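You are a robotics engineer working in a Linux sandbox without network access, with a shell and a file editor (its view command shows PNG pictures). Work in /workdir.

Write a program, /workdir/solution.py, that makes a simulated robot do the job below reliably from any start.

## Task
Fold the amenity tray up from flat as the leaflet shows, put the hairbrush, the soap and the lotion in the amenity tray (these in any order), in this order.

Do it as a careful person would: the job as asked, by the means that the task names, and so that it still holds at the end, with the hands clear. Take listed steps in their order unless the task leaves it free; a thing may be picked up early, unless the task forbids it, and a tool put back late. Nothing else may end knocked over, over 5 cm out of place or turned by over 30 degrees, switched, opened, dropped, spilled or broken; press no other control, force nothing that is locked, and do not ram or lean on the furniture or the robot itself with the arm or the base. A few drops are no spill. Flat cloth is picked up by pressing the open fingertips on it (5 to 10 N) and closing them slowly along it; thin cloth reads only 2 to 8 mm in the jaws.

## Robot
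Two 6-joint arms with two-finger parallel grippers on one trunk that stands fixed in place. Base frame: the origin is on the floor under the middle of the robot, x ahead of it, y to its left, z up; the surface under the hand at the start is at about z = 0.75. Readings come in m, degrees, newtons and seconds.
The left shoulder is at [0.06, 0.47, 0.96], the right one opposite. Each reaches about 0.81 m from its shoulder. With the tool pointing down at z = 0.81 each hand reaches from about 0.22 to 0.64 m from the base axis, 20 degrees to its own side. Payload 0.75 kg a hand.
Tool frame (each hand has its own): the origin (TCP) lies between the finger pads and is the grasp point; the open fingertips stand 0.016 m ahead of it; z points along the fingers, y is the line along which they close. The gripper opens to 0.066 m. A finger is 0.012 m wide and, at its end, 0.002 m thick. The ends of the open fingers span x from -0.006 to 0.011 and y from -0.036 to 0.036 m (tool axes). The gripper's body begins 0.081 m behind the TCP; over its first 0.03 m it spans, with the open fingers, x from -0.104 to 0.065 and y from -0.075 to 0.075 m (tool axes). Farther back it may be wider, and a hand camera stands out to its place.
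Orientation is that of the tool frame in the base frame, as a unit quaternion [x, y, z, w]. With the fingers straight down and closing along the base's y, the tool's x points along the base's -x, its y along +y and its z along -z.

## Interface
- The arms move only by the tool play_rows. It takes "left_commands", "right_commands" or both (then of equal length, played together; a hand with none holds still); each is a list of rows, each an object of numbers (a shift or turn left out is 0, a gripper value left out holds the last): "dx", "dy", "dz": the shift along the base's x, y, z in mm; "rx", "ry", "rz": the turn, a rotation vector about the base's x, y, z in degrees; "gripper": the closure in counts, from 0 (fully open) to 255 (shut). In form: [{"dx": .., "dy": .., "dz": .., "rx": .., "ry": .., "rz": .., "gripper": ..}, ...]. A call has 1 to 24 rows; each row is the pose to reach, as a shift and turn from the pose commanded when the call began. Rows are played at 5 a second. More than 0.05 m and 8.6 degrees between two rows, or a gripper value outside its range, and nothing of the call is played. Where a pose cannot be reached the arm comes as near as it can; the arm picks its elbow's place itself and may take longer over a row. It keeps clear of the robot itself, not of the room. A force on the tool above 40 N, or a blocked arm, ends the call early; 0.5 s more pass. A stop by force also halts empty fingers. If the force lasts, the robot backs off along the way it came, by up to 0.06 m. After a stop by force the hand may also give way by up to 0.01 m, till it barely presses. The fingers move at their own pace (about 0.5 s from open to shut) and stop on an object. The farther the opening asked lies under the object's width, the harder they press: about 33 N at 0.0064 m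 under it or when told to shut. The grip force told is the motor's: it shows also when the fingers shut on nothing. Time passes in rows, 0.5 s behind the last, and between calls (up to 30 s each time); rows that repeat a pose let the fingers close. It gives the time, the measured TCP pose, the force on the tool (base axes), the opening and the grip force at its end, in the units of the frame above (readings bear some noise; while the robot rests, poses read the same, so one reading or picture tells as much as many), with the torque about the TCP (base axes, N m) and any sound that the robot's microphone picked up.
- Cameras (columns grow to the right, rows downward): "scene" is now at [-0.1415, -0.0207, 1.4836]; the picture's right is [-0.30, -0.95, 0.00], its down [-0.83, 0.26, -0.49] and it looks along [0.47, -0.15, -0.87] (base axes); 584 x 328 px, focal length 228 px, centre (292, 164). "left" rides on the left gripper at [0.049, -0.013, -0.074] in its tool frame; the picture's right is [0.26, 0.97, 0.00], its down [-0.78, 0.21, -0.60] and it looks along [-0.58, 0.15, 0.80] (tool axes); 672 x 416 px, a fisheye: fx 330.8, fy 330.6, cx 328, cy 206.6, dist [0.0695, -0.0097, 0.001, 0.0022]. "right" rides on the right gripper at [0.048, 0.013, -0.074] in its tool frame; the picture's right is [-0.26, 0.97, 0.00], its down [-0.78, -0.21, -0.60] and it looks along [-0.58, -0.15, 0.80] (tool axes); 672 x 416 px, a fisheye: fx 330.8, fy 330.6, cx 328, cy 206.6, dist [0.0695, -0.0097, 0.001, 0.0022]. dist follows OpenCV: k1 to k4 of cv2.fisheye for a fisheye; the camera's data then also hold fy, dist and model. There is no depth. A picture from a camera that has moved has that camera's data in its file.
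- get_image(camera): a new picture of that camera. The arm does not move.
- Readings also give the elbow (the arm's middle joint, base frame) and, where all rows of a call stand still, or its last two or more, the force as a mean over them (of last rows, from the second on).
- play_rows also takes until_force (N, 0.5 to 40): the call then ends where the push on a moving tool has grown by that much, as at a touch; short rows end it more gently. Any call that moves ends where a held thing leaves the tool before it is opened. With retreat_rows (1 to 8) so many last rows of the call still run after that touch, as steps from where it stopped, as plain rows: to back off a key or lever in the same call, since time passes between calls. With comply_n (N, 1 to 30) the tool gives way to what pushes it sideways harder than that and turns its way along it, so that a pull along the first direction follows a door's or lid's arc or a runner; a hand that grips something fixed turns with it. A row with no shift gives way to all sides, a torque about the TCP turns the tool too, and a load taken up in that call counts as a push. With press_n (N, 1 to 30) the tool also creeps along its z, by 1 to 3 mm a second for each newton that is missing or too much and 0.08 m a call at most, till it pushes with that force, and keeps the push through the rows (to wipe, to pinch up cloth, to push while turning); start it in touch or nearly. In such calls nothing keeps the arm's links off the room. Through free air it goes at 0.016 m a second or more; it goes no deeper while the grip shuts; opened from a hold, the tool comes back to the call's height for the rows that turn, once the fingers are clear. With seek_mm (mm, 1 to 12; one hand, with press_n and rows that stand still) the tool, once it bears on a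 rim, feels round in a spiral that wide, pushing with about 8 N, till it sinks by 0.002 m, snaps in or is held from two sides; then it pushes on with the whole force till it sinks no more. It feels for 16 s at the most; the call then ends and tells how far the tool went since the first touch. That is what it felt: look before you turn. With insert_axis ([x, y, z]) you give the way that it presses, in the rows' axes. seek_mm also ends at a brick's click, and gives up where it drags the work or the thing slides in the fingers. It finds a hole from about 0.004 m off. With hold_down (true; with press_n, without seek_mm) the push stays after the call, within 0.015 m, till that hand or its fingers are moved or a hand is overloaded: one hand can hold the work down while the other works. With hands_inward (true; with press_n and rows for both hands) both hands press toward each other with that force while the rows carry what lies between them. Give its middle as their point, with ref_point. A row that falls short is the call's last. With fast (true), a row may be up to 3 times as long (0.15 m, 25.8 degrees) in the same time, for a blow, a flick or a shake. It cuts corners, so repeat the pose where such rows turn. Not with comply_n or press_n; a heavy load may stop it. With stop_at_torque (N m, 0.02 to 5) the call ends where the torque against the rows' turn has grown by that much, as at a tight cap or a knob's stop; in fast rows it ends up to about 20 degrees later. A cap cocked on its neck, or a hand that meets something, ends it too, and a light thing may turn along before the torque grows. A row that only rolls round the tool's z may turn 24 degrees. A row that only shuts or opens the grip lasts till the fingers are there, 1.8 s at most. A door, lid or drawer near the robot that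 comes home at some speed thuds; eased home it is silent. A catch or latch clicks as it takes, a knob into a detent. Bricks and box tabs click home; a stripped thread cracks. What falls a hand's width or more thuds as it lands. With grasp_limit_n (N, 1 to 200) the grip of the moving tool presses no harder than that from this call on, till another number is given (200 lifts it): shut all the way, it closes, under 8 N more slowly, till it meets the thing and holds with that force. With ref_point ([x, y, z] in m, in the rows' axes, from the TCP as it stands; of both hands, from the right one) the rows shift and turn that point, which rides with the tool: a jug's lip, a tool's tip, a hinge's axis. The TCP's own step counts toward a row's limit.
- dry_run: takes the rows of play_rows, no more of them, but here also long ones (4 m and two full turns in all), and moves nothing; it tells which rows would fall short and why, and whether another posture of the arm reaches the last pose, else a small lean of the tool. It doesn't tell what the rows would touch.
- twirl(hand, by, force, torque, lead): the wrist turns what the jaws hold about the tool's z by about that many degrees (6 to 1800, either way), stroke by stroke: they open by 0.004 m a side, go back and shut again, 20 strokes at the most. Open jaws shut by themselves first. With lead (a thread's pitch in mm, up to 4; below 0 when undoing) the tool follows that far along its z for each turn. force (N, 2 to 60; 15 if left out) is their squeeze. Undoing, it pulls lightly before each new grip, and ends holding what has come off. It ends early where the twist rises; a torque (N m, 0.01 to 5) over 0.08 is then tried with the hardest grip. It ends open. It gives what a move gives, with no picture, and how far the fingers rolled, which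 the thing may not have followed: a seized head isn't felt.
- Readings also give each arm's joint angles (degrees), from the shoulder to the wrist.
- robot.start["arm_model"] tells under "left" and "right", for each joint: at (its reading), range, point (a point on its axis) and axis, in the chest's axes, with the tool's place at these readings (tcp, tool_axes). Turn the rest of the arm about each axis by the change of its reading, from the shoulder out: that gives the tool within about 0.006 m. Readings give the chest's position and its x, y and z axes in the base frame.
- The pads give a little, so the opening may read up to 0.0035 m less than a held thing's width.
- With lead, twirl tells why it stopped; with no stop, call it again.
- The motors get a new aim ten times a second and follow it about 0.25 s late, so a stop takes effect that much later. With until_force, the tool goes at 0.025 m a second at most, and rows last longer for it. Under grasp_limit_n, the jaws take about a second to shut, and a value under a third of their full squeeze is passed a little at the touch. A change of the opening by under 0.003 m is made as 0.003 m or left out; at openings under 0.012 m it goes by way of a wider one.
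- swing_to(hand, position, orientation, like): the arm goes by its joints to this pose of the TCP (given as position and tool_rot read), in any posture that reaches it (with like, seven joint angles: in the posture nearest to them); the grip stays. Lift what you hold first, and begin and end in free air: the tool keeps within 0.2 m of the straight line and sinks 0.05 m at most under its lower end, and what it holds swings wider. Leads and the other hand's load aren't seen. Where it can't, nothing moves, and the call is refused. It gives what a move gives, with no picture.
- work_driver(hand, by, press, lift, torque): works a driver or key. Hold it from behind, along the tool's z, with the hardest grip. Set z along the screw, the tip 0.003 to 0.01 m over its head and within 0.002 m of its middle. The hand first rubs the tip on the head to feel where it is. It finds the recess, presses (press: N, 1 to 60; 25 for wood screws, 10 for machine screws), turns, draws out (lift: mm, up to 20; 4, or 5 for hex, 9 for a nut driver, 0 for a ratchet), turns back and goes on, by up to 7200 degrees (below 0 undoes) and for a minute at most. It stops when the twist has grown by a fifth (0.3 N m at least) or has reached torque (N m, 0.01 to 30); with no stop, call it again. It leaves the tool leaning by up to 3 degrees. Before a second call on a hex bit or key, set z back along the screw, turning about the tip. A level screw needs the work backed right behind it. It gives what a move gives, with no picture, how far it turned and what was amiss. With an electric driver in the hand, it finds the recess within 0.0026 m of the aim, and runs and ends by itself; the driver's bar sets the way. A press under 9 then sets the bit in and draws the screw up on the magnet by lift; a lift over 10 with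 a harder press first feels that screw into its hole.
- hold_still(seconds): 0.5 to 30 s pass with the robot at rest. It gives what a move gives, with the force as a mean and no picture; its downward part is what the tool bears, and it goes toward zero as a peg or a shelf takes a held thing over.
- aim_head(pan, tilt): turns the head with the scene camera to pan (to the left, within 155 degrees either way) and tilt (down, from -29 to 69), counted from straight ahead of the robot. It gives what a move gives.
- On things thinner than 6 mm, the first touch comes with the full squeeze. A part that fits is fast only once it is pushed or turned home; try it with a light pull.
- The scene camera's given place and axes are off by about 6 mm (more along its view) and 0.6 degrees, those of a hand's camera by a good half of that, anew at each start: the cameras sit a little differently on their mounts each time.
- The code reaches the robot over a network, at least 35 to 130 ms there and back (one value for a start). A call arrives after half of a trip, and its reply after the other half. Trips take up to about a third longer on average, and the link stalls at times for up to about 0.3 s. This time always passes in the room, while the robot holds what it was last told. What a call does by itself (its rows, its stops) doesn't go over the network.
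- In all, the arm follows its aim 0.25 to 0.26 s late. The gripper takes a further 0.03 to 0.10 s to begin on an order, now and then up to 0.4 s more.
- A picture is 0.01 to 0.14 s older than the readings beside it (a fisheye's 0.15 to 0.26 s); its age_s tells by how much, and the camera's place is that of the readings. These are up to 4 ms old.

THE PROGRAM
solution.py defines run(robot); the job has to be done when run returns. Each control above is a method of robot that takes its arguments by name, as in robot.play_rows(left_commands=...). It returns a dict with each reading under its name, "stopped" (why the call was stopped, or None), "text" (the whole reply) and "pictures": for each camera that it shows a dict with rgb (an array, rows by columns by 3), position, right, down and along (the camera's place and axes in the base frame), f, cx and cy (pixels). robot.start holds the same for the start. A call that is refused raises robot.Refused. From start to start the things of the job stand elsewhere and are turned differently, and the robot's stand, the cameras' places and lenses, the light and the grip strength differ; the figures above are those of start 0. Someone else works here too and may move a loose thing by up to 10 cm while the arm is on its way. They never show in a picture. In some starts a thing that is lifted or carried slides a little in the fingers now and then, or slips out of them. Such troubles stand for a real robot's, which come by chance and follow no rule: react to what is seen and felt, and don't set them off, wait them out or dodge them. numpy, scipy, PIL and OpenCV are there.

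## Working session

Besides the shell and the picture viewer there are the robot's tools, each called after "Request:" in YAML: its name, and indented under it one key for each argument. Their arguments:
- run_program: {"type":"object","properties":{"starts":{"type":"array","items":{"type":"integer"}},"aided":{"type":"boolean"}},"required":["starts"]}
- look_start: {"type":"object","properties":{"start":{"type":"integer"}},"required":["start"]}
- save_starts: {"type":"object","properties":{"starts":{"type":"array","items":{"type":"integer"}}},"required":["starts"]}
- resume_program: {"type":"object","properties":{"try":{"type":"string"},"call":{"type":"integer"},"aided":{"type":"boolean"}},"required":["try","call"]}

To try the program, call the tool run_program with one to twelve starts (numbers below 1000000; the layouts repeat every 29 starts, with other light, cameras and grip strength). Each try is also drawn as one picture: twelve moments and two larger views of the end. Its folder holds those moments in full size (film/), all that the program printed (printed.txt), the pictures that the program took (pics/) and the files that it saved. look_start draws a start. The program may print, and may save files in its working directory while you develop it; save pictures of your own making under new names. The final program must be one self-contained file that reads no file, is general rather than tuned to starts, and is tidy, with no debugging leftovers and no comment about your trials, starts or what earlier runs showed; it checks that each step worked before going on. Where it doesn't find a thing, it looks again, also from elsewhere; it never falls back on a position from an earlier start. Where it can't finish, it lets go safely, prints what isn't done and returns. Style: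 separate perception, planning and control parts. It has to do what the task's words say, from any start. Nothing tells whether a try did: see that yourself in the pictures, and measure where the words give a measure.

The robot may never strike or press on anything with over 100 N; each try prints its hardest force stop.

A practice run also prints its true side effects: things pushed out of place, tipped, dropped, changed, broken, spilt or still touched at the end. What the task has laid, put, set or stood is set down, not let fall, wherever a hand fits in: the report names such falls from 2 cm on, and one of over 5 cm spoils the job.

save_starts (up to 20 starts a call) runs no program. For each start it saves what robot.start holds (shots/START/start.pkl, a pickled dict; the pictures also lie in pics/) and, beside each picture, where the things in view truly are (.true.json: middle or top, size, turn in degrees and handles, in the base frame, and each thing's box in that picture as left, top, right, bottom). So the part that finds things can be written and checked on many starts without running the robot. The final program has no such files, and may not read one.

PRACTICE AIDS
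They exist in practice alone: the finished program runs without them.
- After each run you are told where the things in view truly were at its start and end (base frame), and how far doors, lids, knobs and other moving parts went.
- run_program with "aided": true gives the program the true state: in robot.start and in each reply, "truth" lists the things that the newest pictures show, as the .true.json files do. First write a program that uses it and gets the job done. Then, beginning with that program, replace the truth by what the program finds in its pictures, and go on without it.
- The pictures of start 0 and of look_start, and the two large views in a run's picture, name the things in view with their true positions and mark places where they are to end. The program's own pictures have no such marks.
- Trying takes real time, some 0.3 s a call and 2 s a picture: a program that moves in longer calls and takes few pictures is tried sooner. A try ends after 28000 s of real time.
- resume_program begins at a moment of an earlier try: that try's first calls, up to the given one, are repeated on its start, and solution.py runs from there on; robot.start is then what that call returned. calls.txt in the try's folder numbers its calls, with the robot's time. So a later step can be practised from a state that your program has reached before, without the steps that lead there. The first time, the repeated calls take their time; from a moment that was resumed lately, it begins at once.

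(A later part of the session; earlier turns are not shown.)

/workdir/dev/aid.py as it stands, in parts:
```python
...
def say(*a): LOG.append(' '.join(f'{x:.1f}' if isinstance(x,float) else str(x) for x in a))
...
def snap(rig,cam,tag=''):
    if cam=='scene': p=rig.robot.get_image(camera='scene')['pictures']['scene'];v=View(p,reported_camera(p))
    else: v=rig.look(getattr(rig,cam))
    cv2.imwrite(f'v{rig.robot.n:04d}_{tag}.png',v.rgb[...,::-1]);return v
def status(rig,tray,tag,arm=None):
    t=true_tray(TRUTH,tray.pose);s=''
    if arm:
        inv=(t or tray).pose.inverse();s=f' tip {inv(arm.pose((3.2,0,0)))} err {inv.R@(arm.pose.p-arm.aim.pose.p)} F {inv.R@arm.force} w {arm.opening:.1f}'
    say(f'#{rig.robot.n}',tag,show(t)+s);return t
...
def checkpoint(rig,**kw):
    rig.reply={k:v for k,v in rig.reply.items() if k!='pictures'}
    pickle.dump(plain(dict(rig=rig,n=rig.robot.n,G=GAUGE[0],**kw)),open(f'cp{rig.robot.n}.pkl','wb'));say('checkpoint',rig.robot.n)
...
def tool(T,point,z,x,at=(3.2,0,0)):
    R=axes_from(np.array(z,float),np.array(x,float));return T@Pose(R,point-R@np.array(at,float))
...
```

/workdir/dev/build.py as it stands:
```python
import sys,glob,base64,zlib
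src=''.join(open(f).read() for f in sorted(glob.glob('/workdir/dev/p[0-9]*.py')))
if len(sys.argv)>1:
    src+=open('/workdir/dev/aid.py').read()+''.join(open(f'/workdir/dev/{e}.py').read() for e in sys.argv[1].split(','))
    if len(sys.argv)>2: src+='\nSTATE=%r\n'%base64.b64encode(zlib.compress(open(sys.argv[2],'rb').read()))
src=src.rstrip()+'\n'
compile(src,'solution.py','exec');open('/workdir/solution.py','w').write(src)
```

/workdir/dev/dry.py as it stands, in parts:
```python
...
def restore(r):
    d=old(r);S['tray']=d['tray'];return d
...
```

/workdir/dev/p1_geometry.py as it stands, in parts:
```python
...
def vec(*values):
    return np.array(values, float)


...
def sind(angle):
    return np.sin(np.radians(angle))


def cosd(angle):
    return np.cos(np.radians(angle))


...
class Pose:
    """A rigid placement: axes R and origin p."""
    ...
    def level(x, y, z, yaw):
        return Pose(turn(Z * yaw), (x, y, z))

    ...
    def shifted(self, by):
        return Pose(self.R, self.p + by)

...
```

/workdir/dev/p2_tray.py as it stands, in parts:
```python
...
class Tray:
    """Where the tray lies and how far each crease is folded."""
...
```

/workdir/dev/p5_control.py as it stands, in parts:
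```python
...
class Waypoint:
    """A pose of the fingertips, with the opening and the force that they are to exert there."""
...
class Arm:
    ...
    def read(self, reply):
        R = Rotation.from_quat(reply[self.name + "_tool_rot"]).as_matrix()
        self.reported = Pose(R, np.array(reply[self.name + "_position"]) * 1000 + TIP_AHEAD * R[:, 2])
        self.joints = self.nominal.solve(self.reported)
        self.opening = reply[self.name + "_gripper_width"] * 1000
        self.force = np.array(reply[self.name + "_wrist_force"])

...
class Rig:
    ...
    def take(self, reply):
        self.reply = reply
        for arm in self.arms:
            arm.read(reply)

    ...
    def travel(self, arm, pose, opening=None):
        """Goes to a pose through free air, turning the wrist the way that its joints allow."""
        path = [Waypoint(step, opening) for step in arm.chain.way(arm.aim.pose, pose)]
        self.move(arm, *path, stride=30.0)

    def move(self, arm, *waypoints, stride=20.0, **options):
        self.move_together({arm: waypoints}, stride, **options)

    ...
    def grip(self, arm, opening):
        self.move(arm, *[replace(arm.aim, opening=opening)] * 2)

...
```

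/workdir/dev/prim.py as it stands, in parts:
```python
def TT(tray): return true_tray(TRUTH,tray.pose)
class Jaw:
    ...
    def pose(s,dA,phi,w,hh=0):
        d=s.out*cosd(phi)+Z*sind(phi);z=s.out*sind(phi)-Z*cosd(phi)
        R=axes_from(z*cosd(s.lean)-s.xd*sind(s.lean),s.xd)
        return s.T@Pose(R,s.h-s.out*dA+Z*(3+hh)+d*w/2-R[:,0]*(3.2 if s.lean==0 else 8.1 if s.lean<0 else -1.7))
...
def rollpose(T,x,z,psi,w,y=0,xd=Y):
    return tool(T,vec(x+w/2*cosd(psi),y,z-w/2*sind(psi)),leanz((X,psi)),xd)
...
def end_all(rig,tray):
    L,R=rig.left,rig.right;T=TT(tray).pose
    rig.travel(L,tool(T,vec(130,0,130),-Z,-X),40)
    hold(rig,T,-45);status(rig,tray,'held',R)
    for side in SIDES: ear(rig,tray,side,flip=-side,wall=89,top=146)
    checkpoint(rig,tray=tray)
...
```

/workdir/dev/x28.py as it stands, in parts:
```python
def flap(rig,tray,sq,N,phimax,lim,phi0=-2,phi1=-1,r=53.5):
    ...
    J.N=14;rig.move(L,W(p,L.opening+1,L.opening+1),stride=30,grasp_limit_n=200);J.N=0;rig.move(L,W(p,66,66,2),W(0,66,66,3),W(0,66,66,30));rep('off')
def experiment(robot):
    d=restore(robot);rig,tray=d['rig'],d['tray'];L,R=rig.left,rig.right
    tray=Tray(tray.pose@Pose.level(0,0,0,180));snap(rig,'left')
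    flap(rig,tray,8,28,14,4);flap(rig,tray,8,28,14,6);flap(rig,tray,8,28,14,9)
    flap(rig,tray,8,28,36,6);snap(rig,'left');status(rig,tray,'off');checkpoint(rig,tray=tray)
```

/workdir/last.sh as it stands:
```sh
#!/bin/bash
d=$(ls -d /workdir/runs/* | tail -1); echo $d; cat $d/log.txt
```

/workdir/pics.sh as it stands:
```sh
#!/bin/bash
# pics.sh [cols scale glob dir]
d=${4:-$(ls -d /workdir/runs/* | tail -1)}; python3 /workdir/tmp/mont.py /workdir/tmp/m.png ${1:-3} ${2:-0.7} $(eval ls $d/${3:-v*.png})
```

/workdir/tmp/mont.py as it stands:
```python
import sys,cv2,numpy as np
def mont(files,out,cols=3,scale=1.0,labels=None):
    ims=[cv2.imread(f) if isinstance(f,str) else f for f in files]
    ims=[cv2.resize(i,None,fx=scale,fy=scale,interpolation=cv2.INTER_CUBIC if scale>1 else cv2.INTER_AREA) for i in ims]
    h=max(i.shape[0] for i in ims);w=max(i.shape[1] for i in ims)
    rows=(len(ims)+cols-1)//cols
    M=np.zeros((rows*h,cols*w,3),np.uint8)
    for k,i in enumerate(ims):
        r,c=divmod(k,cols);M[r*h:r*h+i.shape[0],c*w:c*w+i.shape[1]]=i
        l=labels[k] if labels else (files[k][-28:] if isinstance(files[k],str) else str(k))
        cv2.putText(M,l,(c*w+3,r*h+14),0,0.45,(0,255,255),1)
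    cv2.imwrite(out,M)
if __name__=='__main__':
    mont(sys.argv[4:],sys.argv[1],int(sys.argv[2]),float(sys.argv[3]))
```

```bash
cd /workdir; ./last.sh | sed 's/ -(e[^)]*)//' | cut -c1-200
```

```text
/workdir/runs/048_start22
try 8 28 14 4
  shut ang -0.1 1.2 0.4 A [-9.5  4.1] B [53.2  2.9] w 62.7 G 4.3 N 28 F [ 4.5  5.8 27. ] slid 0.3
  th 8 phi 6 w 63.0 ang -0.1 5.8 5.2 A [-9.5  4.2] B [52.6 10.9] w 62.4 G 3.0 N 28 F [ 4.   6.1 25.5] slid 0.3
  th 17 phi 14 w 62.5 ang -0.1 10.6 10.0 A [-9.4  4.3] B [50.4 18.8] w 61.6 G 4.3 N 28 F [ 4.   7.2 26.4] slid 0.3
  off ang -0.0 0.5 -0.4 A [-10.1  33.7] B [56.  33.6] w 66.1 G 0.1 N 0 F [-0.2 -1.  -2.4] slid 0.2
try 8 28 14 6
  shut ang -0.1 0.8 0.0 A [-8.7  4.1] B [53.2  3.3] w 61.9 G 5.5 N 28 F [ 2.5  5.2 25.3] slid 0.0
  th 8 phi 6 w 62.2 ang -0.1 5.0 4.7 A [-8.6  4.4] B [52.6 11. ] w 61.6 G 4.8 N 28 F [ 3.1  4.7 24.5] slid 0.0
  th 17 phi 14 w 61.8 ang -0.1 9.7 9.6 A [-8.6  4.4] B [50.4 18.9] w 60.8 G 6.2 N 28 F [ 4.2  7.  25.8] slid 0.0
  off ang -0.0 0.3 -0.2 A [-8.6 31.7] B [57.5 31.9] w 66.1 G 0.0 N 0 F [-0.8  0.6 -2.8] slid -0.1
try 8 28 14 9
  shut ang -0.1 1.0 0.3 A [-9.8  3.9] B [52.9  2.6] w 62.7 G 7.9 N 28 F [ 4.   5.5 27.2] slid 0.0
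  th 8 phi 6 w 63.0 ang -0.1 5.7 5.6 A [-9.5  4.1] B [52.3 11.2] w 62.2 G 7.6 N 28 F [ 3.5  6.1 24.8] slid -0.1
  th 17 phi 14 w 62.5 ang -0.1 10.1 10.2 A [-9.7  4.7] B [50.2 19.1] w 61.6 G 7.9 N 28 F [ 3.5  6.9 26.4] slid -0.1
  off ang -0.0 0.6 -0.4 A [-9.5 33.1] B [56.6 33. ] w 66.1 G 0.0 N 0 F [-0.5 -0.6 -2.3] slid -0.1
try 8 28 36 6
  shut ang -0.1 1.4 0.6 A [-9.9  4.2] B [52.8  3.3] w 62.7 G 5.8 N 28 F [ 5.1  6.6 26. ] slid 0.1
  th 8 phi 6 w 63.0 ang -0.1 5.8 5.2 A [-9.5  4.2] B [52.6 10.9] w 62.4 G 4.7 N 28 F [ 3.5  6.1 25.1] slid 0.0
  th 17 phi 14 w 62.5 ang -0.1 10.6 10.1 A [-9.9  4.3] B [50.2 19. ] w 61.9 G 3.6 N 28 F [ 4.1  7.7 26.5] slid 0.0
  th 26 phi 22 w 61.9 ang -0.1 15.0 15.1 A [-9.8  4.8] B [47.  26.5] w 60.8 G 4.6 N 26 F [ 5.2  7.8 26.3] slid 0.0
  th 34 phi 29 w 61.1 ang -0.1 15.0 25.2 A [-10.    5.1] B [42.3 33.3] w 59.4 G 5.5 N 24 F [ 4.3  8.7 25.2] slid 0.0
  th 43 phi 36 w 60.1 ang -0.1 9.0 42.3 A [-10.2   5.2] B [36.3 38.8] w 57.4 G 5.2 N 24 F [ 3.3  7.2 25.1] slid 0.0
  off ang -0.0 0.4 17.7 A [-9.8 34.1] B [56.3 34. ] w 66.1 G 0.1 N 0 F [-1.4 -1.2 -2. ] slid -0.7
#281 off [409.3 150.5 88.5] W 93,90 +(e -34,-45 o -0,0,18)
checkpoint 281
```

```bash
cd /workdir
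python3 - <<'EOF'
s=open('/workdir/dev/x28.py').read()
open('/workdir/dev/prim.py','a').write('\n'+s[:s.index('def experiment')]+'''
def Apose(T,x,z,psi,w):
    return rollpose(T,x-w*cosd(psi),z+w*sind(psi),psi,w)
''')
EOF
cat > dev/x29.py <<'EOF'
def pass1(rig,tray):
    L=rig.left;T=TT(tray).pose
    W=lambda x,z,psi,fx=0,fz=0,w=50:Waypoint(Apose(T,x,z,psi,w),w,T.R@vec(fx,0,fz))
    rig.travel(L,W(215,60,55).pose,50);rig.move(L,W(215,10,55));rig.move(L,W(212,2.5,55),stride=4);status(rig,tray,'down',L)
    rig.move(L,W(190,2.5,55),stride=6);status(rig,tray,'under',L)
    for a,r,psi in((12,88,55),(28,78,52),(45,71,48),(65,68,42),(88,68,36)):
        rig.move(L,W(98.3+r*cosd(a),1.5+r*sind(a),psi,-1.5*sind(a),1.5*cosd(a)),stride=7);status(rig,tray,f'a {a}',L)
    for a,r,f in((15,19,6),(35,19.5,7),(55,19.5,7),(75,19,7),(95,19,7)):
        rig.move(L,W(98.3-r*sind(a),49.5+r*cosd(a),32,-f*cosd(a),-f*sind(a)),stride=5);status(rig,tray,f't {a}',L)
    rig.take(rig.robot.hold_still(seconds=6))
    rig.move(L,W(86,64,32),W(105,72,35),W(135,66,40),W(160,55,40),stride=10);status(rig,tray,'off',L)
    rig.move(L,W(200,70,40),W(200,110,40));snap(rig,'left');status(rig,tray,'up',L)
def experiment(robot):
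    d=restore(robot);rig,tray=d['rig'],d['tray'];L,R=rig.left,rig.right
    tray=Tray(tray.pose@Pose.level(0,0,0,180));snap(rig,'left')
    flap(rig,tray,8,28,31,6);snap(rig,'left');status(rig,tray,'off');checkpoint(rig,tray=tray)
    end_all(rig,tray)
    pass1(rig,tray);checkpoint(rig,tray=tray)
EOF
python3 dev/build.py prim,x29 runs/040_start22/cp231.pkl
```

```text
(no output)
```

Request:
resume_program:
  try: "040_start22"
  call: 231
  aided: true

```text
start 22: the program ran to its end; ended at 635 s after 59 calls; force stops 0; side effects: amenity is still touched; picture: runs/049_start22/film.png
truly, at the start (base frame, m): amenity tray middle [0.337, 0.013, 0.751], turned 85.0 degrees; hairbrush middle [0.303, -0.313, 0.768], turned -116.0 degrees; amenity tray inside top [0.333, 0.013, 0.753], turned 85.0 degrees; soap middle [0.395, -0.314, 0.769], turned -116.0 degrees; lotion middle [0.355, -0.394, 0.795], turned -116.0 degrees; amenity tray front wall middle [0.42, 0.006, 0.751], turned to -0.0 degrees (shut 90.0, open 0.0); amenity tray back wall middle [0.255, 0.02, 0.751], turned to -0.0 degrees (shut 90.0, open 0.0); amenity tray right outer wall middle [0.347, 0.135, 0.751], turned to 0.0 degrees (shut 90.0, open 0.0); amenity tray left outer wall middle [0.328, -0.109, 0.751], turned to 0.0 degrees (shut 90.0, open 0.0); amenity tray right front ear middle [0.429, 0.127, 0.751], turned to 0.0 degrees (shut 90.0, open 0.0); amenity tray right wall top middle [0.349, 0.162, 0.751], turned to -0.0 degrees (shut 90.0, open 0.0); amenity tray left front ear middle [0.409, -0.114, 0.751], turned to -0.0 degrees (shut 90.0, open 0.0); amenity tray right back ear middle [0.266, 0.14, 0.751], turned to -0.0 degrees (shut 90.0, open 0.0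); amenity tray left wall top middle [0.325, -0.136, 0.751], turned to -0.0 degrees (shut 90.0, open 0.0); amenity tray left back ear middle [0.246, -0.101, 0.751], turned to 0.0 degrees (shut 90.0, open 0.0); toiletries board middle [0.346, -0.334, 0.754], turned -116.0 degrees
truly, at the end (base frame, m): amenity tray middle [0.406, 0.154, 0.751], turned -90.0 degrees; hairbrush middle [0.303, -0.313, 0.768], turned -116.0 degrees; amenity tray inside top [0.41, 0.154, 0.753], turned -90.0 degrees; soap middle [0.395, -0.314, 0.769], turned -116.0 degrees; lotion middle [0.355, -0.394, 0.795], turned -116.0 degrees; amenity tray right outer wall middle [0.405, 0.032, 0.752], turned to 0.2 degrees (shut 90.0, open 0.0); amenity tray front wall middle [0.345, 0.155, 0.776], turned to 87.0 degrees (shut 90.0, open 0.0); amenity tray back wall middle [0.466, 0.154, 0.776], turned to 86.3 degrees (shut 90.0, open 0.0); amenity tray right front ear middle [0.33, 0.039, 0.773], turned to -34.5 degrees (shut 90.0, open 0.0); amenity tray right wall top middle [0.404, 0.005, 0.752], turned to 0.0 degrees (shut 90.0, open 0.0); amenity tray right back ear middle [0.483, 0.041, 0.773], turned to -44.6 degrees (shut 90.0, open 0.0); amenity tray left inner wall middle [0.407, 0.268, 0.816], turned to 10.7 degrees (shut 90.0, open 0.0); amenity tray left wall top middle [0.407, 0.281, 0.793], turned to 57.3 degrees (shut 90.0, open 0.0); amenity tray right inner wall middle [0.404, -0.02, 0.763], turned to 27.5 degrees (shut 90.0, open 0.0); amenity tray left outer wall middle [0.407, 0.268, 0.771], turned to 51.8 degrees (shut 90.0, open 0.0); amenity tray left back ear middle [0.441, 0.252, 0.776], turned to 84.0 degrees (shut 90.0, open 0.0)
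truly, parts that move: amenity tray front wall turns from 90 (shut) to 0 (open) degrees: -0 at the start, -0 to 92.9 on the way, 87 at the end; amenity tray back wall turns from 90 (shut) to 0 (open) degrees: -0 at the start, -0 to 89.9 on the way, 86.3 at the end; amenity tray right outer wall turns from 90 (shut) to 0 (open) degrees: 0 at the start, 0 to 0.2 on the way, 0.2 at the end; amenity tray left outer wall turns from 90 (shut) to 0 (open) degrees: 0 at the start, -0.1 to 90.6 on the way, 51.8 at the end; amenity tray right front ear turns from 90 (shut) to 0 (open) degrees: 0 at the start, -34.5 to 0 on the way, -34.5 at the end; amenity tray right wall top turns from 90 (shut) to 0 (open) degrees: -0 at the start, -0 to -0 on the way, 0 at the end; amenity tray left front ear turns from 90 (shut) to 0 (open) degrees: -0 at the start, -34.5 to 143.1 on the way, 85.2 at the end; amenity tray right back ear turns from 90 (shut) to 0 (open) degrees: -0 at the start, -45.1 to -0 on the way, -44.6 at the end
```

```bash
cd /workdir; ./last.sh | sed 's/ -(e[^)]*)//' | cut -c1-200
```

```text
/workdir/runs/049_start22
try 8 28 31 6
  shut ang -0.1 1.3 0.4 A [-9.6  4.2] B [53.1  3.2] w 62.7 G 5.9 N 28 F [ 4.5  6.  27.3] slid 0.3
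  th 8 phi 6 w 63.0 ang -0.1 5.9 5.3 A [-9.5  4.3] B [52.3 11.1] w 62.2 G 4.5 N 28 F [ 3.8  5.9 24.9] slid 0.3
  th 17 phi 14 w 62.5 ang -0.1 10.5 9.9 A [-9.4  4.3] B [50.5 18.6] w 61.6 G 4.0 N 28 F [ 4.   6.5 25.6] slid 0.2
  th 26 phi 22 w 61.9 ang -0.1 15.1 15.1 A [-9.9  4.8] B [46.9 26.7] w 60.8 G 4.4 N 26 F [ 3.9  6.5 25.4] slid 0.2
  th 34 phi 29 w 61.1 ang -0.1 16.2 24.2 A [-10.    4.9] B [42.1 33.4] w 59.4 G 5.0 N 24 F [ 4.7  6.6 25.3] slid 0.2
  th 37 phi 32 w 60.8 ang -0.1 16.2 27.0 A [-10.   5.] B [40.8 35.3] w 59.1 G 4.5 N 24 F [ 3.7  7.5 25.9] slid 0.2
  off ang -0.0 1.9 8.1 A [-10.2  32.9] B [55.9 32.8] w 66.1 G 0.1 N 0 F [-0.6 -0.5 -2.9] slid -0.1
#248 off [409.0 151.2 88.7] W 93,90 +(e -34,-45 o -0,2,8)
checkpoint 248
#254 held [409.1 151.4 88.7] W 93,90 +(e -34,-45 o 0,2,nan) tip [-44.3  -0.5   4.1] err [ 0.8 -0.6  1.1] F [-0.5 -1.6 16.7] w 0.0
#257 pinch [408.2 151.8 89.3] W 89,90 +(e 0,nan o 0,2,8) tip [124.6  57.4  22.1] err [ 1.5  0.2 -1.4] F [0.  0.  5.2] w 2.0
#259 ear 146 [408.2 151.8 89.3] W 86,90 +(e 142,nan o 0,2,8) tip [71.  41.3 23.3] err [-0.7 -0.9 -0.4] F [-4.2 -3.1 -4.1] w 2.5
#261 ear 95 [408.1 152.1 89.2] W 87,90 +(e 96,-45 o 0,2,8) tip [92.1 28.8 23.8] err [ 0.  -0.9 -0.2] F [-1.  -2.1 -2.7] w 2.0
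#263 done [408.1 152.2 89.2] W 87,90 +(e 85,nan o 0,2,8) tip [92.5 31.4 83.3] err [ 0.5  0.6 -0.6] F [ 0.2  0.4 -1.7] w 24.9
#266 pinch [407.5 152.2 89.6] W 87,90 +(e 85,0 o 0,2,8) tip [123.7 -60.7  22.1] err [ 1.3  0.3 -1.4] F [-0.3 -1.8  1.8] w 2.2
#268 ear 146 [407.1 152.3 89.7] W 87,82 +(e 85,138 o 0,2,8) tip [ 73.4 -44.4  24.1] err [2.1 0.8 0.3] F [4.4 4.6 3.7] w 3.4
#270 ear 95 [407.7 152.3 89.8] W 87,86 +(e 85,95 o 0,2,8) tip [ 92.5 -33.3  23.9] err [ 0.4 -0.4 -0. ] F [-1.6 -3.3 -0.7] w 2.0
#272 done [407.6 152.3 89.7] W 87,86 +(e 85,82 o 0,2,nan) tip [ 92.8 -33.6  83.3] err [ 0.7  0.3 -0.6] F [-0.1  0.6 -1.3] w 24.9
checkpoint 272
#275 down [407.7 152.3 89.8] W 87,86 +(e 85,82 o 0,2,8) tip [198.4   0.2  24.1] err [0.8 0.3 1.1] F [2.3 3.9 6.5] w 49.6
#276 under [407.7 152.3 89.8] W 87,86 +(e 85,82 o 0,2,8) tip [176.3  -1.3  24.1] err [ 0.7 -1.2  1.1] F [ 0.8 -2.5 -3.1] w 50.1
#277 a 12 [407.7 152.2 89.8] W 87,86 +(e 85,82 o 6,6,12) tip [171.2  -0.7  40.2] err [ 1.1 -0.7 -0. ] F [ 0.7 -3.  -3. ] w 50.1
#278 a 28 [407.7 152.3 89.8] W 87,86 +(e 85,82 o 17,11,17) tip [155.1  -1.1  57.9] err [ 3.3 -1.1  0.1] F [ 2.3 -3.1 -3.6] w 50.4
#279 a 45 [407.7 152.2 89.8] W 87,86 +(e 85,82 o 35,11,18) tip [135.6  -2.   70.7] err [ 3.8 -2.   0.4] F [ 2.6  0.4 -1.4] w 50.4
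#280 a 65 [407.7 152.3 89.7] W 87,86 +(e 85,84 o 56,10,16) tip [111.7  -1.9  81.2] err [ 3.3 -2.   1.3] F [ 2.2  0.7 -0.6] w 50.4
#281 a 88 [407.7 152.3 89.7] W 87,86 +(e 89,88 o 82,8,14) tip [82.3 -0.7 84.1] err [ 1.9 -0.8 -0. ] F [ 2.   0.5 -3.1] w 50.1
#282 t 15 [407.7 152.2 89.7] W 87,86 +(e 90,90 o 90,8,14) tip [72.7 -0.8 81.2] err [ 0.5 -0.9  0.1] F [2.9 2.8 0.9] w 50.1
#283 t 35 [407.7 152.2 89.7] W 87,86 +(e 90,90 o 91,17,19) tip [69.3 -1.6 79.4] err [ 3.3 -1.7  0.7] F [6.2 3.9 6.3] w 50.4
#284 t 55 [407.7 152.3 89.7] W 87,86 +(e 90,90 o 91,43,21) tip [63.2 -1.6 75. ] err [ 2.1 -1.7  1. ] F [4.1 2.9 7.1] w 49.8
#285 t 75 [407.7 152.3 89.7] W 87,86 +(e 90,90 o 91,72,20) tip [60.  -1.5 68.5] err [ 1.3 -1.7  0.8] F [3.6 3.6 6.3] w 49.8
#286 t 95 [407.7 152.3 89.7] W 87,86 +(e 90,90 o 90,98,20) tip [59.1 -1.8 61.4] err [ 1.  -1.9  0.4] F [ 0.2 -1.3  7.4] w 49.3
#288 off [407.6 152.2 89.7] W 87,86 +(e 85,84 o 52,57,11) tip [141.4   0.1  71. ] err [ 0.5  0.1 -0. ] F [-0.5 -0.9  1.3] w 50.1
#290 up [407.7 152.2 89.7] W 87,86 +(e nan,84 o 52,57,11) tip [180.7   0.5 125.6] err [-0.2  0.4 -0.5] F [-0.   1.1 -2.7] w 50.1
checkpoint 290
```

```bash
cd /workdir
python3 - <<'EOF'
s=open('/workdir/dev/x29.py').read()
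open('/workdir/dev/prim.py','a').write(s[:s.index('def experiment')])
EOF
cat > dev/x30.py <<'EOF'
def pass2(rig,tray):
    L=rig.left;T=TT(tray).pose
    W=lambda x,z,psi,w,sq=0,fx=0,fz=0:Waypoint(rollpose(T,x,z,psi,w),max(0,w-sq),T.R@vec(fx,0,fz))
    rig.travel(L,W(140,100,35,38).pose,38);rig.move(L,W(128,68,35,38))
    for r in((93,65.5,35,38,0,-2,0),(70,55,35,37,0,-2,-3),(69,42,30,35,1,0,-6),(73,31,22,28.5,2.5,0,-4),(82,24,9,18,2.5,0,-3),(87,21,2,13,3,0,-2),(90,19,0,10,3,0,-1)):
        rig.move(L,W(*r),stride=6);status(rig,tray,str(r),L)
    rig.grip(L,0);status(rig,tray,'shut',L);say(rig.reply['left_grasp_force']);checkpoint(rig,tray=tray)
    rig.grip(L,30);status(rig,tray,'open',L);rig.move(L,L.aim.pose.shifted(Z*80));snap(rig,'left');status(rig,tray,'up',L)
def experiment(robot):
    d=restore(robot);rig,tray=d['rig'],d['tray'];L,R=rig.left,rig.right
    snap(rig,'left');pass2(rig,tray);checkpoint(rig,tray=tray)
EOF
python3 dev/build.py prim,x30 runs/049_start22/cp290.pkl
```

```text
(no output)
```

Request:
resume_program:
  try: "049_start22"
  call: 290
  aided: true

```text
start 22: the program ran to its end; ended at 652 s after 14 calls; force stops 0; side effects: amenity is still touched; picture: runs/050_start22/film.png
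truly, at the start (base frame, m): amenity tray middle [0.337, 0.013, 0.751], turned 85.0 degrees; hairbrush middle [0.303, -0.313, 0.768], turned -116.0 degrees; amenity tray inside top [0.333, 0.013, 0.753], turned 85.0 degrees; soap middle [0.395, -0.314, 0.769], turned -116.0 degrees; lotion middle [0.355, -0.394, 0.795], turned -116.0 degrees; amenity tray front wall middle [0.42, 0.006, 0.751], turned to -0.0 degrees (shut 90.0, open 0.0); amenity tray back wall middle [0.255, 0.02, 0.751], turned to -0.0 degrees (shut 90.0, open 0.0); amenity tray right outer wall middle [0.347, 0.135, 0.751], turned to 0.0 degrees (shut 90.0, open 0.0); amenity tray left outer wall middle [0.328, -0.109, 0.751], turned to 0.0 degrees (shut 90.0, open 0.0); amenity tray right front ear middle [0.429, 0.127, 0.751], turned to 0.0 degrees (shut 90.0, open 0.0); amenity tray right wall top middle [0.349, 0.162, 0.751], turned to -0.0 degrees (shut 90.0, open 0.0); amenity tray left front ear middle [0.409, -0.114, 0.751], turned to -0.0 degrees (shut 90.0, open 0.0); amenity tray right back ear middle [0.266, 0.14, 0.751], turned to -0.0 degrees (shut 90.0, open 0.0); amenity tray left wall top middle [0.325, -0.136, 0.751], turned to -0.0 degrees (shut 90.0, open 0.0); amenity tray left back ear middle [0.246, -0.101, 0.751], turned to 0.0 degrees (shut 90.0, open 0.0); toiletries board middle [0.346, -0.334, 0.754], turned -116.0 degrees
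truly, at the end (base frame, m): amenity tray middle [0.406, 0.154, 0.751], turned -91.0 degrees; hairbrush middle [0.303, -0.313, 0.768], turned -116.0 degrees; amenity tray inside top [0.41, 0.154, 0.753], turned -91.0 degrees; soap middle [0.395, -0.314, 0.769], turned -116.0 degrees; lotion middle [0.355, -0.394, 0.795], turned -116.0 degrees; amenity tray left inner wall middle [0.407, 0.261, 0.81], turned to 31.2 degrees (shut 90.0, open 0.0); amenity tray right outer wall middle [0.405, 0.032, 0.752], turned to 0.2 degrees (shut 90.0, open 0.0); amenity tray left wall top middle [0.407, 0.281, 0.793], turned to 58.2 degrees (shut 90.0, open 0.0); amenity tray front wall middle [0.345, 0.155, 0.776], turned to 87.0 degrees (shut 90.0, open 0.0); amenity tray back wall middle [0.466, 0.154, 0.776], turned to 86.4 degrees (shut 90.0, open 0.0); amenity tray left back ear middle [0.442, 0.252, 0.776], turned to 84.1 degrees (shut 90.0, open 0.0); amenity tray left outer wall middle [0.407, 0.268, 0.771], turned to 52.0 degrees (shut 90.0, open 0.0); amenity tray left front ear middle [0.372, 0.252, 0.776], turned to 85.2 degrees (shut 90.0, open 0.0); amenity tray right front ear middle [0.33, 0.039, 0.773], turned to -34.5 degrees (shut 90.0, open 0.0); amenity tray right wall top middle [0.404, 0.005, 0.752], turned to 0.0 degrees (shut 90.0, open 0.0); amenity tray right back ear middle [0.483, 0.041, 0.773], turned to -44.6 degrees (shut 90.0, open 0.0)
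truly, parts that move: amenity tray front wall turns from 90 (shut) to 0 (open) degrees: -0 at the start, -0 to 92.9 on the way, 87 at the end; amenity tray back wall turns from 90 (shut) to 0 (open) degrees: -0 at the start, -0 to 89.9 on the way, 86.4 at the end; amenity tray right outer wall turns from 90 (shut) to 0 (open) degrees: 0 at the start, 0 to 0.2 on the way, 0.2 at the end; amenity tray left outer wall turns from 90 (shut) to 0 (open) degrees: 0 at the start, -0.1 to 90.6 on the way, 52 at the end; amenity tray right front ear turns from 90 (shut) to 0 (open) degrees: 0 at the start, -34.5 to 0 on the way, -34.5 at the end; amenity tray right wall top turns from 90 (shut) to 0 (open) degrees: -0 at the start, -0 to -0 on the way, 0 at the end; amenity tray left front ear turns from 90 (shut) to 0 (open) degrees: -0 at the start, -34.5 to 143.1 on the way, 85.2 at the end; amenity tray right back ear turns from 90 (shut) to 0 (open) degrees: -0 at the start, -45.1 to -0 on the way, -44.6 at the end
```

```bash
cd /workdir; ./last.sh | sed 's/ -(e[^)]*)//' | cut -c1-200
```

```text
/workdir/runs/050_start22
#294 (93, 65.5, 35, 38, 0, -2, 0) [407.7 152.3 89.7] W 87,86 +(e 87,87 o 69,67,11) tip [108.7   0.3  54.9] err [0.3 0.4 0.3] F [1.8 2.9 2.2] w 38.1
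#295 (70, 55, 35, 37, 0, -2, -3) [407.7 152.3 89.7] W 87,86 +(e 89,89 o 89,77,12) tip [86.6  0.5 44.1] err [ 1.6  0.5 -0.3] F [1.3 3.6 2.4] w 38.1
#296 (69, 42, 30, 35, 1, 0, -6) [407.7 152.3 89.7] W 87,86 +(e 90,90 o 90,98,20) tip [86.1  0.4 31.9] err [ 2.   0.3 -1.4] F [2.2 3.1 4.4] w 35.3
#297 (73, 31, 22, 28.5, 2.5, 0, -4) [407.7 152.3 89.7] W 87,86 +(e 90,90 o 90,100,43) tip [87.4 -0.2 26.2] err [ 1.3 -0.2  0.6] F [2.5 2.6 6. ] w 25.8
#298 (82, 24, 9, 18, 2.5, 0, -3) [407.7 152.3 89.7] W 87,86 +(e 90,90 o 90,99,57) tip [89.8 -0.4 25.7] err [-1.  -0.5  3.1] F [2.7 4.3 9.6] w 19.0
#299 (87, 21, 2, 13, 3, 0, -2) [407.7 152.3 89.7] W 87,86 +(e 90,90 o 90,99,57) tip [89.6 -0.4 25.5] err [-3.8 -0.5  4.8] F [ 2.3  4.9 11.1] w 19.0
#300 (90, 19, 0, 10, 3, 0, -1) [407.7 152.3 89.7] W 87,86 +(e 90,90 o 90,99,57) tip [89.6 -0.5 25.6] err [-5.3 -0.6  6.6] F [ 1.6  6.4 11.9] w 19.0
#301 shut [407.7 152.3 89.7] W 87,86 +(e 90,90 o 90,99,57) tip [89.6 -0.6 25.5] err [-5.3 -0.7  6.6] F [ 3.8  7.4 12.4] w 19.0
20.7
checkpoint 301
#302 open [407.7 152.2 89.7] W 87,86 +(e 89,89 o 88,97,49) tip [89.1 -0.6 25.6] err [-5.8 -0.7  6.6] F [-0.2 -0.6  0.5] w 30.2
#304 up [407.6 152.2 89.7] W 87,86 +(e 85,84 o 52,58,31) tip [94.3  0.3 98.3] err [-0.7  0.4 -0.7] F [ 0.1  0.2 -1.6] w 30.0
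checkpoint 304
```

```bash
cd /workdir
cat > dev/x30.py <<'EOF'
def pass2(rig,tray):
    L=rig.left;T=TT(tray).pose
    W=lambda x,z,psi,w,sq=0,fx=0,fz=0:Waypoint(rollpose(T,x,z,psi,w),max(0,w-sq),T.R@vec(fx,0,fz))
    rig.travel(L,W(130,110,30,46).pose,46);rig.move(L,W(122,78,30,46))
    for r in((84,72,30,48,0,-2,0),(57,57,28,49,0,-2,-2),(55,38,20,48,0,0,-3),(60,23,10,41,1,0,-3),(68,14,3,32,1.5,0,-1),(73,11.5,0,27,2,0,0),(75,11.5,0,25,5,0,1),(78,12,0,22,8,0,2),(83,12,0,17,9,0,2),(88,12,0,12,9,0,2)):
        rig.move(L,W(*r),stride=6);status(rig,tray,str(r)+str(rig.reply['left_grasp_force']),L)
    rig.grip(L,0);status(rig,tray,'shut',L);say(rig.reply['left_grasp_force']);checkpoint(rig,tray=tray)
    rig.grip(L,30);status(rig,tray,'open',L);rig.move(L,L.aim.pose.shifted(Z*80));snap(rig,'left');status(rig,tray,'up',L)
def experiment(robot):
    d=restore(robot);rig,tray=d['rig'],d['tray'];L,R=rig.left,rig.right
    snap(rig,'left');pass2(rig,tray);checkpoint(rig,tray=tray)
EOF
python3 dev/build.py prim,x30 runs/049_start22/cp290.pkl
```

```text
(no output)
```

Request:
resume_program:
  try: "049_start22"
  call: 290
  aided: true

```text
start 22: the program ran to its end; ended at 655 s after 17 calls; force stops 0; side effects: amenity is still touched; picture: runs/051_start22/film.png
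truly, at the start (base frame, m): amenity tray middle [0.337, 0.013, 0.751], turned 85.0 degrees; hairbrush middle [0.303, -0.313, 0.768], turned -116.0 degrees; amenity tray inside top [0.333, 0.013, 0.753], turned 85.0 degrees; soap middle [0.395, -0.314, 0.769], turned -116.0 degrees; lotion middle [0.355, -0.394, 0.795], turned -116.0 degrees; amenity tray front wall middle [0.42, 0.006, 0.751], turned to -0.0 degrees (shut 90.0, open 0.0); amenity tray back wall middle [0.255, 0.02, 0.751], turned to -0.0 degrees (shut 90.0, open 0.0); amenity tray right outer wall middle [0.347, 0.135, 0.751], turned to 0.0 degrees (shut 90.0, open 0.0); amenity tray left outer wall middle [0.328, -0.109, 0.751], turned to 0.0 degrees (shut 90.0, open 0.0); amenity tray right front ear middle [0.429, 0.127, 0.751], turned to 0.0 degrees (shut 90.0, open 0.0); amenity tray right wall top middle [0.349, 0.162, 0.751], turned to -0.0 degrees (shut 90.0, open 0.0); amenity tray left front ear middle [0.409, -0.114, 0.751], turned to -0.0 degrees (shut 90.0, open 0.0); amenity tray right back ear middle [0.266, 0.14, 0.751], turned to -0.0 degrees (shut 90.0, open 0.0); amenity tray left wall top middle [0.325, -0.136, 0.751], turned to -0.0 degrees (shut 90.0, open 0.0); amenity tray left back ear middle [0.246, -0.101, 0.751], turned to 0.0 degrees (shut 90.0, open 0.0); toiletries board middle [0.346, -0.334, 0.754], turned -116.0 degrees
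truly, at the end (base frame, m): amenity tray middle [0.406, 0.154, 0.751], turned -91.0 degrees; hairbrush middle [0.303, -0.313, 0.768], turned -116.0 degrees; amenity tray inside top [0.41, 0.154, 0.753], turned -91.0 degrees; soap middle [0.395, -0.314, 0.769], turned -116.0 degrees; lotion middle [0.355, -0.394, 0.795], turned -116.0 degrees; amenity tray left wall top middle [0.407, 0.249, 0.801], turned to 69.7 degrees (shut 90.0, open 0.0); amenity tray right outer wall middle [0.405, 0.032, 0.752], turned to 0.2 degrees (shut 90.0, open 0.0); amenity tray front wall middle [0.346, 0.155, 0.776], turned to 87.0 degrees (shut 90.0, open 0.0); amenity tray left inner wall middle [0.407, 0.246, 0.778], turned to 108.4 degrees (shut 90.0, open 0.0); amenity tray left outer wall middle [0.407, 0.253, 0.776], turned to 89.7 degrees (shut 90.0, open 0.0); amenity tray back wall middle [0.466, 0.154, 0.776], turned to 86.3 degrees (shut 90.0, open 0.0); amenity tray left back ear middle [0.442, 0.249, 0.776], turned to 89.5 degrees (shut 90.0, open 0.0); amenity tray left front ear middle [0.372, 0.25, 0.776], turned to 89.5 degrees (shut 90.0, open 0.0); amenity tray right front ear middle [0.33, 0.039, 0.773], turned to -34.4 degrees (shut 90.0, open 0.0); amenity tray right wall top middle [0.404, 0.004, 0.752], turned to 0.0 degrees (shut 90.0, open 0.0); amenity tray right back ear middle [0.483, 0.04, 0.773], turned to -44.6 degrees (shut 90.0, open 0.0)
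truly, parts that move: amenity tray front wall turns from 90 (shut) to 0 (open) degrees: -0 at the start, -0 to 87 on the way, 87 at the end; amenity tray back wall turns from 90 (shut) to 0 (open) degrees: -0 at the start, -0 to 86.3 on the way, 86.3 at the end; amenity tray right outer wall turns from 90 (shut) to 0 (open) degrees: 0 at the start, 0 to 0.2 on the way, 0.2 at the end; amenity tray left outer wall turns from 90 (shut) to 0 (open) degrees: 0 at the start, 0 to 90.3 on the way, 89.7 at the end; amenity tray right front ear turns from 90 (shut) to 0 (open) degrees: 0 at the start, -34.5 to 0 on the way, -34.4 at the end; amenity tray right wall top turns from 90 (shut) to 0 (open) degrees: -0 at the start, -0 to -0 on the way, 0 at the end; amenity tray left front ear turns from 90 (shut) to 0 (open) degrees: -0 at the start, -0 to 89.8 on the way, 89.5 at the end; amenity tray right back ear turns from 90 (shut) to 0 (open) degrees: -0 at the start, -44.6 to -0 on the way, -44.6 at the end
```

```bash
cd /workdir; ./last.sh | sed 's/ -(e[^)]*)//' | cut -c1-200
```

```text
/workdir/runs/051_start22
#294 (84, 72, 30, 48, 0, -2, 0)0.0 [407.7 152.3 89.7] W 87,86 +(e 87,87 o 69,66,11) tip [105.2   0.   60.1] err [0.5 0.1 0.1] F [1.6 2.9 1.5] w 45.9
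#295 (57, 57, 28, 49, 0, -2, -2)0.0 [407.7 152.2 89.7] W 87,86 +(e 89,89 o 87,76,13) tip [79.8  0.4 45.2] err [ 1.3  0.4 -0.4] F [2.3 2.8 1.6] w 49.0
#296 (55, 38, 20, 48, 0, 0, -3)0.7 [407.6 152.3 89.7] W 87,86 +(e 90,90 o 90,96,17) tip [79.2  0.2 28.8] err [ 1.7  0.3 -1. ] F [1.9 3.8 2.7] w 49.0
#297 (60, 23, 10, 41, 1, 0, -3)1.0 [407.7 152.2 89.7] W 87,86 +(e 89,89 o 88,98,34) tip [80.4 -0.6 20.1] err [ 0.2 -0.6  0.7] F [2.3 2.8 3.8] w 40.6
#298 (68, 14, 3, 32, 1.5, 0, -1)1.1 [407.7 152.2 89.7] W 87,86 +(e 89,89 o 88,98,51) tip [84.2 -0.8 14.1] err [ 0.3 -0.9  1. ] F [2.8 1.8 3.5] w 31.6
#299 (73, 11.5, 0, 27, 2, 0, 0)5.5 [407.7 152.3 89.7] W 87,86 +(e 89,89 o 89,98,61) tip [87.5 -1.2 12.8] err [ 1.1 -1.2  1.3] F [3.  4.2 5.3] w 24.1
#300 (75, 11.5, 0, 25, 5, 0, 1)12.8 [407.7 152.3 89.7] W 87,86 +(e 89,89 o 89,96,64) tip [87.9 -1.1 12.6] err [ 0.5 -1.2  1.2] F [-2.8 -2.2  0. ] w 23.2
#301 (78, 12, 0, 22, 8, 0, 2)18.1 [407.7 152.3 89.7] W 87,86 +(e 89,89 o 89,91,70) tip [88.6 -1.2 12.6] err [-0.3 -1.2  0.6] F [ 0.3 -0.3 -2.7] w 21.8
#302 (83, 12, 0, 17, 9, 0, 2)19.4 [407.7 152.3 89.7] W 87,86 +(e 89,89 o 89,78,91) tip [91.1 -1.1 13.1] err [-0.3 -1.2  1.2] F [-1.2 -2.5 -1.7] w 16.8
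#303 (88, 12, 0, 12, 9, 0, 2)16.2 [407.7 152.3 89.7] W 87,86 +(e 90,90 o 90,71,110) tip [94.8 -1.4 13.8] err [ 0.9 -1.5  1.8] F [-3.  -2.3 -3. ] w 8.4
#304 shut [407.7 152.3 89.7] W 87,86 +(e 90,90 o 90,71,109) tip [94.9 -1.3 13.7] err [ 0.9 -1.4  1.8] F [-2.1 -2.9 -3.9] w 8.4
15.7
checkpoint 304
#305 open [407.7 152.2 89.7] W 87,86 +(e 90,90 o 90,70,108) tip [94.7 -1.6 13.8] err [ 0.7 -1.7  1.8] F [-0.1 -1.4  0.4] w 30.5
#307 up [407.7 152.2 89.7] W 87,86 +(e 90,90 o 90,70,108) tip [95.2 -0.7 92. ] err [ 1.2 -0.8  0. ] F [ 0.4  0.  -2.6] w 30.5
checkpoint 307
```

```bash
cd /workdir
python3 - <<'EOF'
s=open('/workdir/dev/x30.py').read()
open('/workdir/dev/prim.py','a').write(s[:s.index('def experiment')])
EOF
cat > dev/x31.py <<'EOF'
def ridge(rig,tray):
    L=rig.left;T=TT(tray).pose
    P=lambda z:tool(T,vec(93,0,z),-Z,-X)
    rig.travel(L,P(90),56);rig.move(L,P(58));rig.move(L,P(53),stride=3)
    for N in (5,10,15,20,25,30):
        rig.move(L,Waypoint(P(52),56,-N*Z),stride=5);status(rig,tray,f'push {N}',L)
    rig.move(L,P(56),stride=10);rig.move(L,P(110));snap(rig,'left');status(rig,tray,'up',L)
def experiment(robot):
    d=restore(robot);rig,tray=d['rig'],d['tray'];L,R=rig.left,rig.right
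    snap(rig,'left');ridge(rig,tray);checkpoint(rig,tray=tray);snap(rig,'scene');snap(rig,'right')
EOF
python3 dev/build.py prim,x31 runs/051_start22/cp307.pkl
```

```text
(no output)
```

Request:
resume_program:
  try: "051_start22"
  call: 307
  aided: true

```text
start 22: the program ran to its end; ended at 671 s after 15 calls; force stops 0; side effects: amenity is still touched; picture: runs/052_start22/film.png
truly, at the start (base frame, m): amenity tray middle [0.337, 0.013, 0.751], turned 85.0 degrees; hairbrush middle [0.303, -0.313, 0.768], turned -116.0 degrees; amenity tray inside top [0.333, 0.013, 0.753], turned 85.0 degrees; soap middle [0.395, -0.314, 0.769], turned -116.0 degrees; lotion middle [0.355, -0.394, 0.795], turned -116.0 degrees; amenity tray front wall middle [0.42, 0.006, 0.751], turned to -0.0 degrees (shut 90.0, open 0.0); amenity tray back wall middle [0.255, 0.02, 0.751], turned to -0.0 degrees (shut 90.0, open 0.0); amenity tray right outer wall middle [0.347, 0.135, 0.751], turned to 0.0 degrees (shut 90.0, open 0.0); amenity tray left outer wall middle [0.328, -0.109, 0.751], turned to 0.0 degrees (shut 90.0, open 0.0); amenity tray right front ear middle [0.429, 0.127, 0.751], turned to 0.0 degrees (shut 90.0, open 0.0); amenity tray right wall top middle [0.349, 0.162, 0.751], turned to -0.0 degrees (shut 90.0, open 0.0); amenity tray left front ear middle [0.409, -0.114, 0.751], turned to -0.0 degrees (shut 90.0, open 0.0); amenity tray right back ear middle [0.266, 0.14, 0.751], turned to -0.0 degrees (shut 90.0, open 0.0); amenity tray left wall top middle [0.325, -0.136, 0.751], turned to -0.0 degrees (shut 90.0, open 0.0); amenity tray left back ear middle [0.246, -0.101, 0.751], turned to 0.0 degrees (shut 90.0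, open 0.0); toiletries board middle [0.346, -0.334, 0.754], turned -116.0 degrees
truly, at the end (base frame, m): amenity tray middle [0.406, 0.154, 0.751], turned -91.0 degrees; hairbrush middle [0.303, -0.313, 0.768], turned -116.0 degrees; amenity tray inside top [0.41, 0.154, 0.753], turned -91.0 degrees; soap middle [0.395, -0.314, 0.769], turned -116.0 degrees; lotion middle [0.355, -0.394, 0.795], turned -116.0 degrees; amenity tray right outer wall middle [0.405, 0.032, 0.752], turned to 0.2 degrees (shut 90.0, open 0.0); amenity tray left wall top middle [0.407, 0.249, 0.801], turned to 69.8 degrees (shut 90.0, open 0.0); amenity tray front wall middle [0.346, 0.155, 0.776], turned to 87.0 degrees (shut 90.0, open 0.0); amenity tray back wall middle [0.466, 0.154, 0.776], turned to 86.3 degrees (shut 90.0, open 0.0); amenity tray right front ear middle [0.33, 0.039, 0.773], turned to -34.4 degrees (shut 90.0, open 0.0); amenity tray left inner wall middle [0.407, 0.245, 0.778], turned to 108.0 degrees (shut 90.0, open 0.0); amenity tray right wall top middle [0.404, 0.004, 0.752], turned to 0.0 degrees (shut 90.0, open 0.0); amenity tray left outer wall middle [0.407, 0.253, 0.776], turned to 89.7 degrees (shut 90.0, open 0.0); amenity tray right back ear middle [0.483, 0.04, 0.773], turned to -44.6 degrees (shut 90.0, open 0.0); amenity tray left front ear middle [0.372, 0.25, 0.776], turned to 89.5 degrees (shut 90.0, open 0.0); amenity tray left back ear middle [0.442, 0.249, 0.776], turned to 89.5 degrees (shut 90.0, open 0.0)
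truly, parts that move: amenity tray front wall turns from 90 (shut) to 0 (open) degrees: -0 at the start, -0 to 87 on the way, 87 at the end; amenity tray back wall turns from 90 (shut) to 0 (open) degrees: -0 at the start, -0 to 86.3 on the way, 86.3 at the end; amenity tray right outer wall turns from 90 (shut) to 0 (open) degrees: 0 at the start, 0 to 0.2 on the way, 0.2 at the end; amenity tray left outer wall turns from 90 (shut) to 0 (open) degrees: 0 at the start, 0 to 90.3 on the way, 89.7 at the end; amenity tray right front ear turns from 90 (shut) to 0 (open) degrees: 0 at the start, -34.5 to 0 on the way, -34.4 at the end; amenity tray right wall top turns from 90 (shut) to 0 (open) degrees: -0 at the start, -0 to -0 on the way, 0 at the end; amenity tray left front ear turns from 90 (shut) to 0 (open) degrees: -0 at the start, -0 to 89.8 on the way, 89.5 at the end; amenity tray right back ear turns from 90 (shut) to 0 (open) degrees: -0 at the start, -44.6 to -0 on the way, -44.6 at the end
```

```bash
cd /workdir; ./last.sh | sed 's/ -(e[^)]*)//' | cut -c1-200; ./pics.sh 2 0.9
```

```text
/workdir/runs/052_start22
#312 push 5 [407.7 152.2 89.7] W 87,86 +(e 90,90 o 90,70,108) tip [94.3 -0.3 54.7] err [ 1.3 -0.3  2.7] F [ 0.6  1.5 12.7] w 55.7
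#313 push 10 [407.7 152.2 89.7] W 87,86 +(e 90,90 o 90,70,108) tip [94.3 -0.2 54.7] err [ 1.3 -0.2  2.7] F [ 1.  0. 16.] w 55.4
#314 push 15 [407.7 152.2 89.7] W 87,86 +(e 90,90 o 90,70,108) tip [94.4 -0.2 54.6] err [ 1.4 -0.2  2.6] F [ 1.3  0.9 18.7] w 55.4
#315 push 20 [407.7 152.2 89.7] W 87,86 +(e 90,90 o 90,70,108) tip [94.3 -0.3 54.6] err [ 1.3 -0.2  2.6] F [ 2.6  1.2 21.6] w 55.4
#316 push 25 [407.7 152.2 89.7] W 87,86 +(e 90,90 o 90,70,108) tip [94.3 -0.3 54.5] err [ 1.3 -0.2  2.5] F [ 1.  -0.6 25.9] w 55.4
#317 push 30 [407.7 152.2 89.7] W 87,86 +(e 90,90 o 90,70,108) tip [94.3 -0.3 54.5] err [ 1.3 -0.2  2.5] F [ 2.   1.6 28.2] w 55.4
#320 up [407.7 152.2 89.7] W 87,86 +(e 90,90 o 90,70,108) tip [ 94.3  -0.5 109.5] err [ 1.3 -0.5 -0.5] F [ 0.6  0.8 -2.2] w 55.4
checkpoint 320
```

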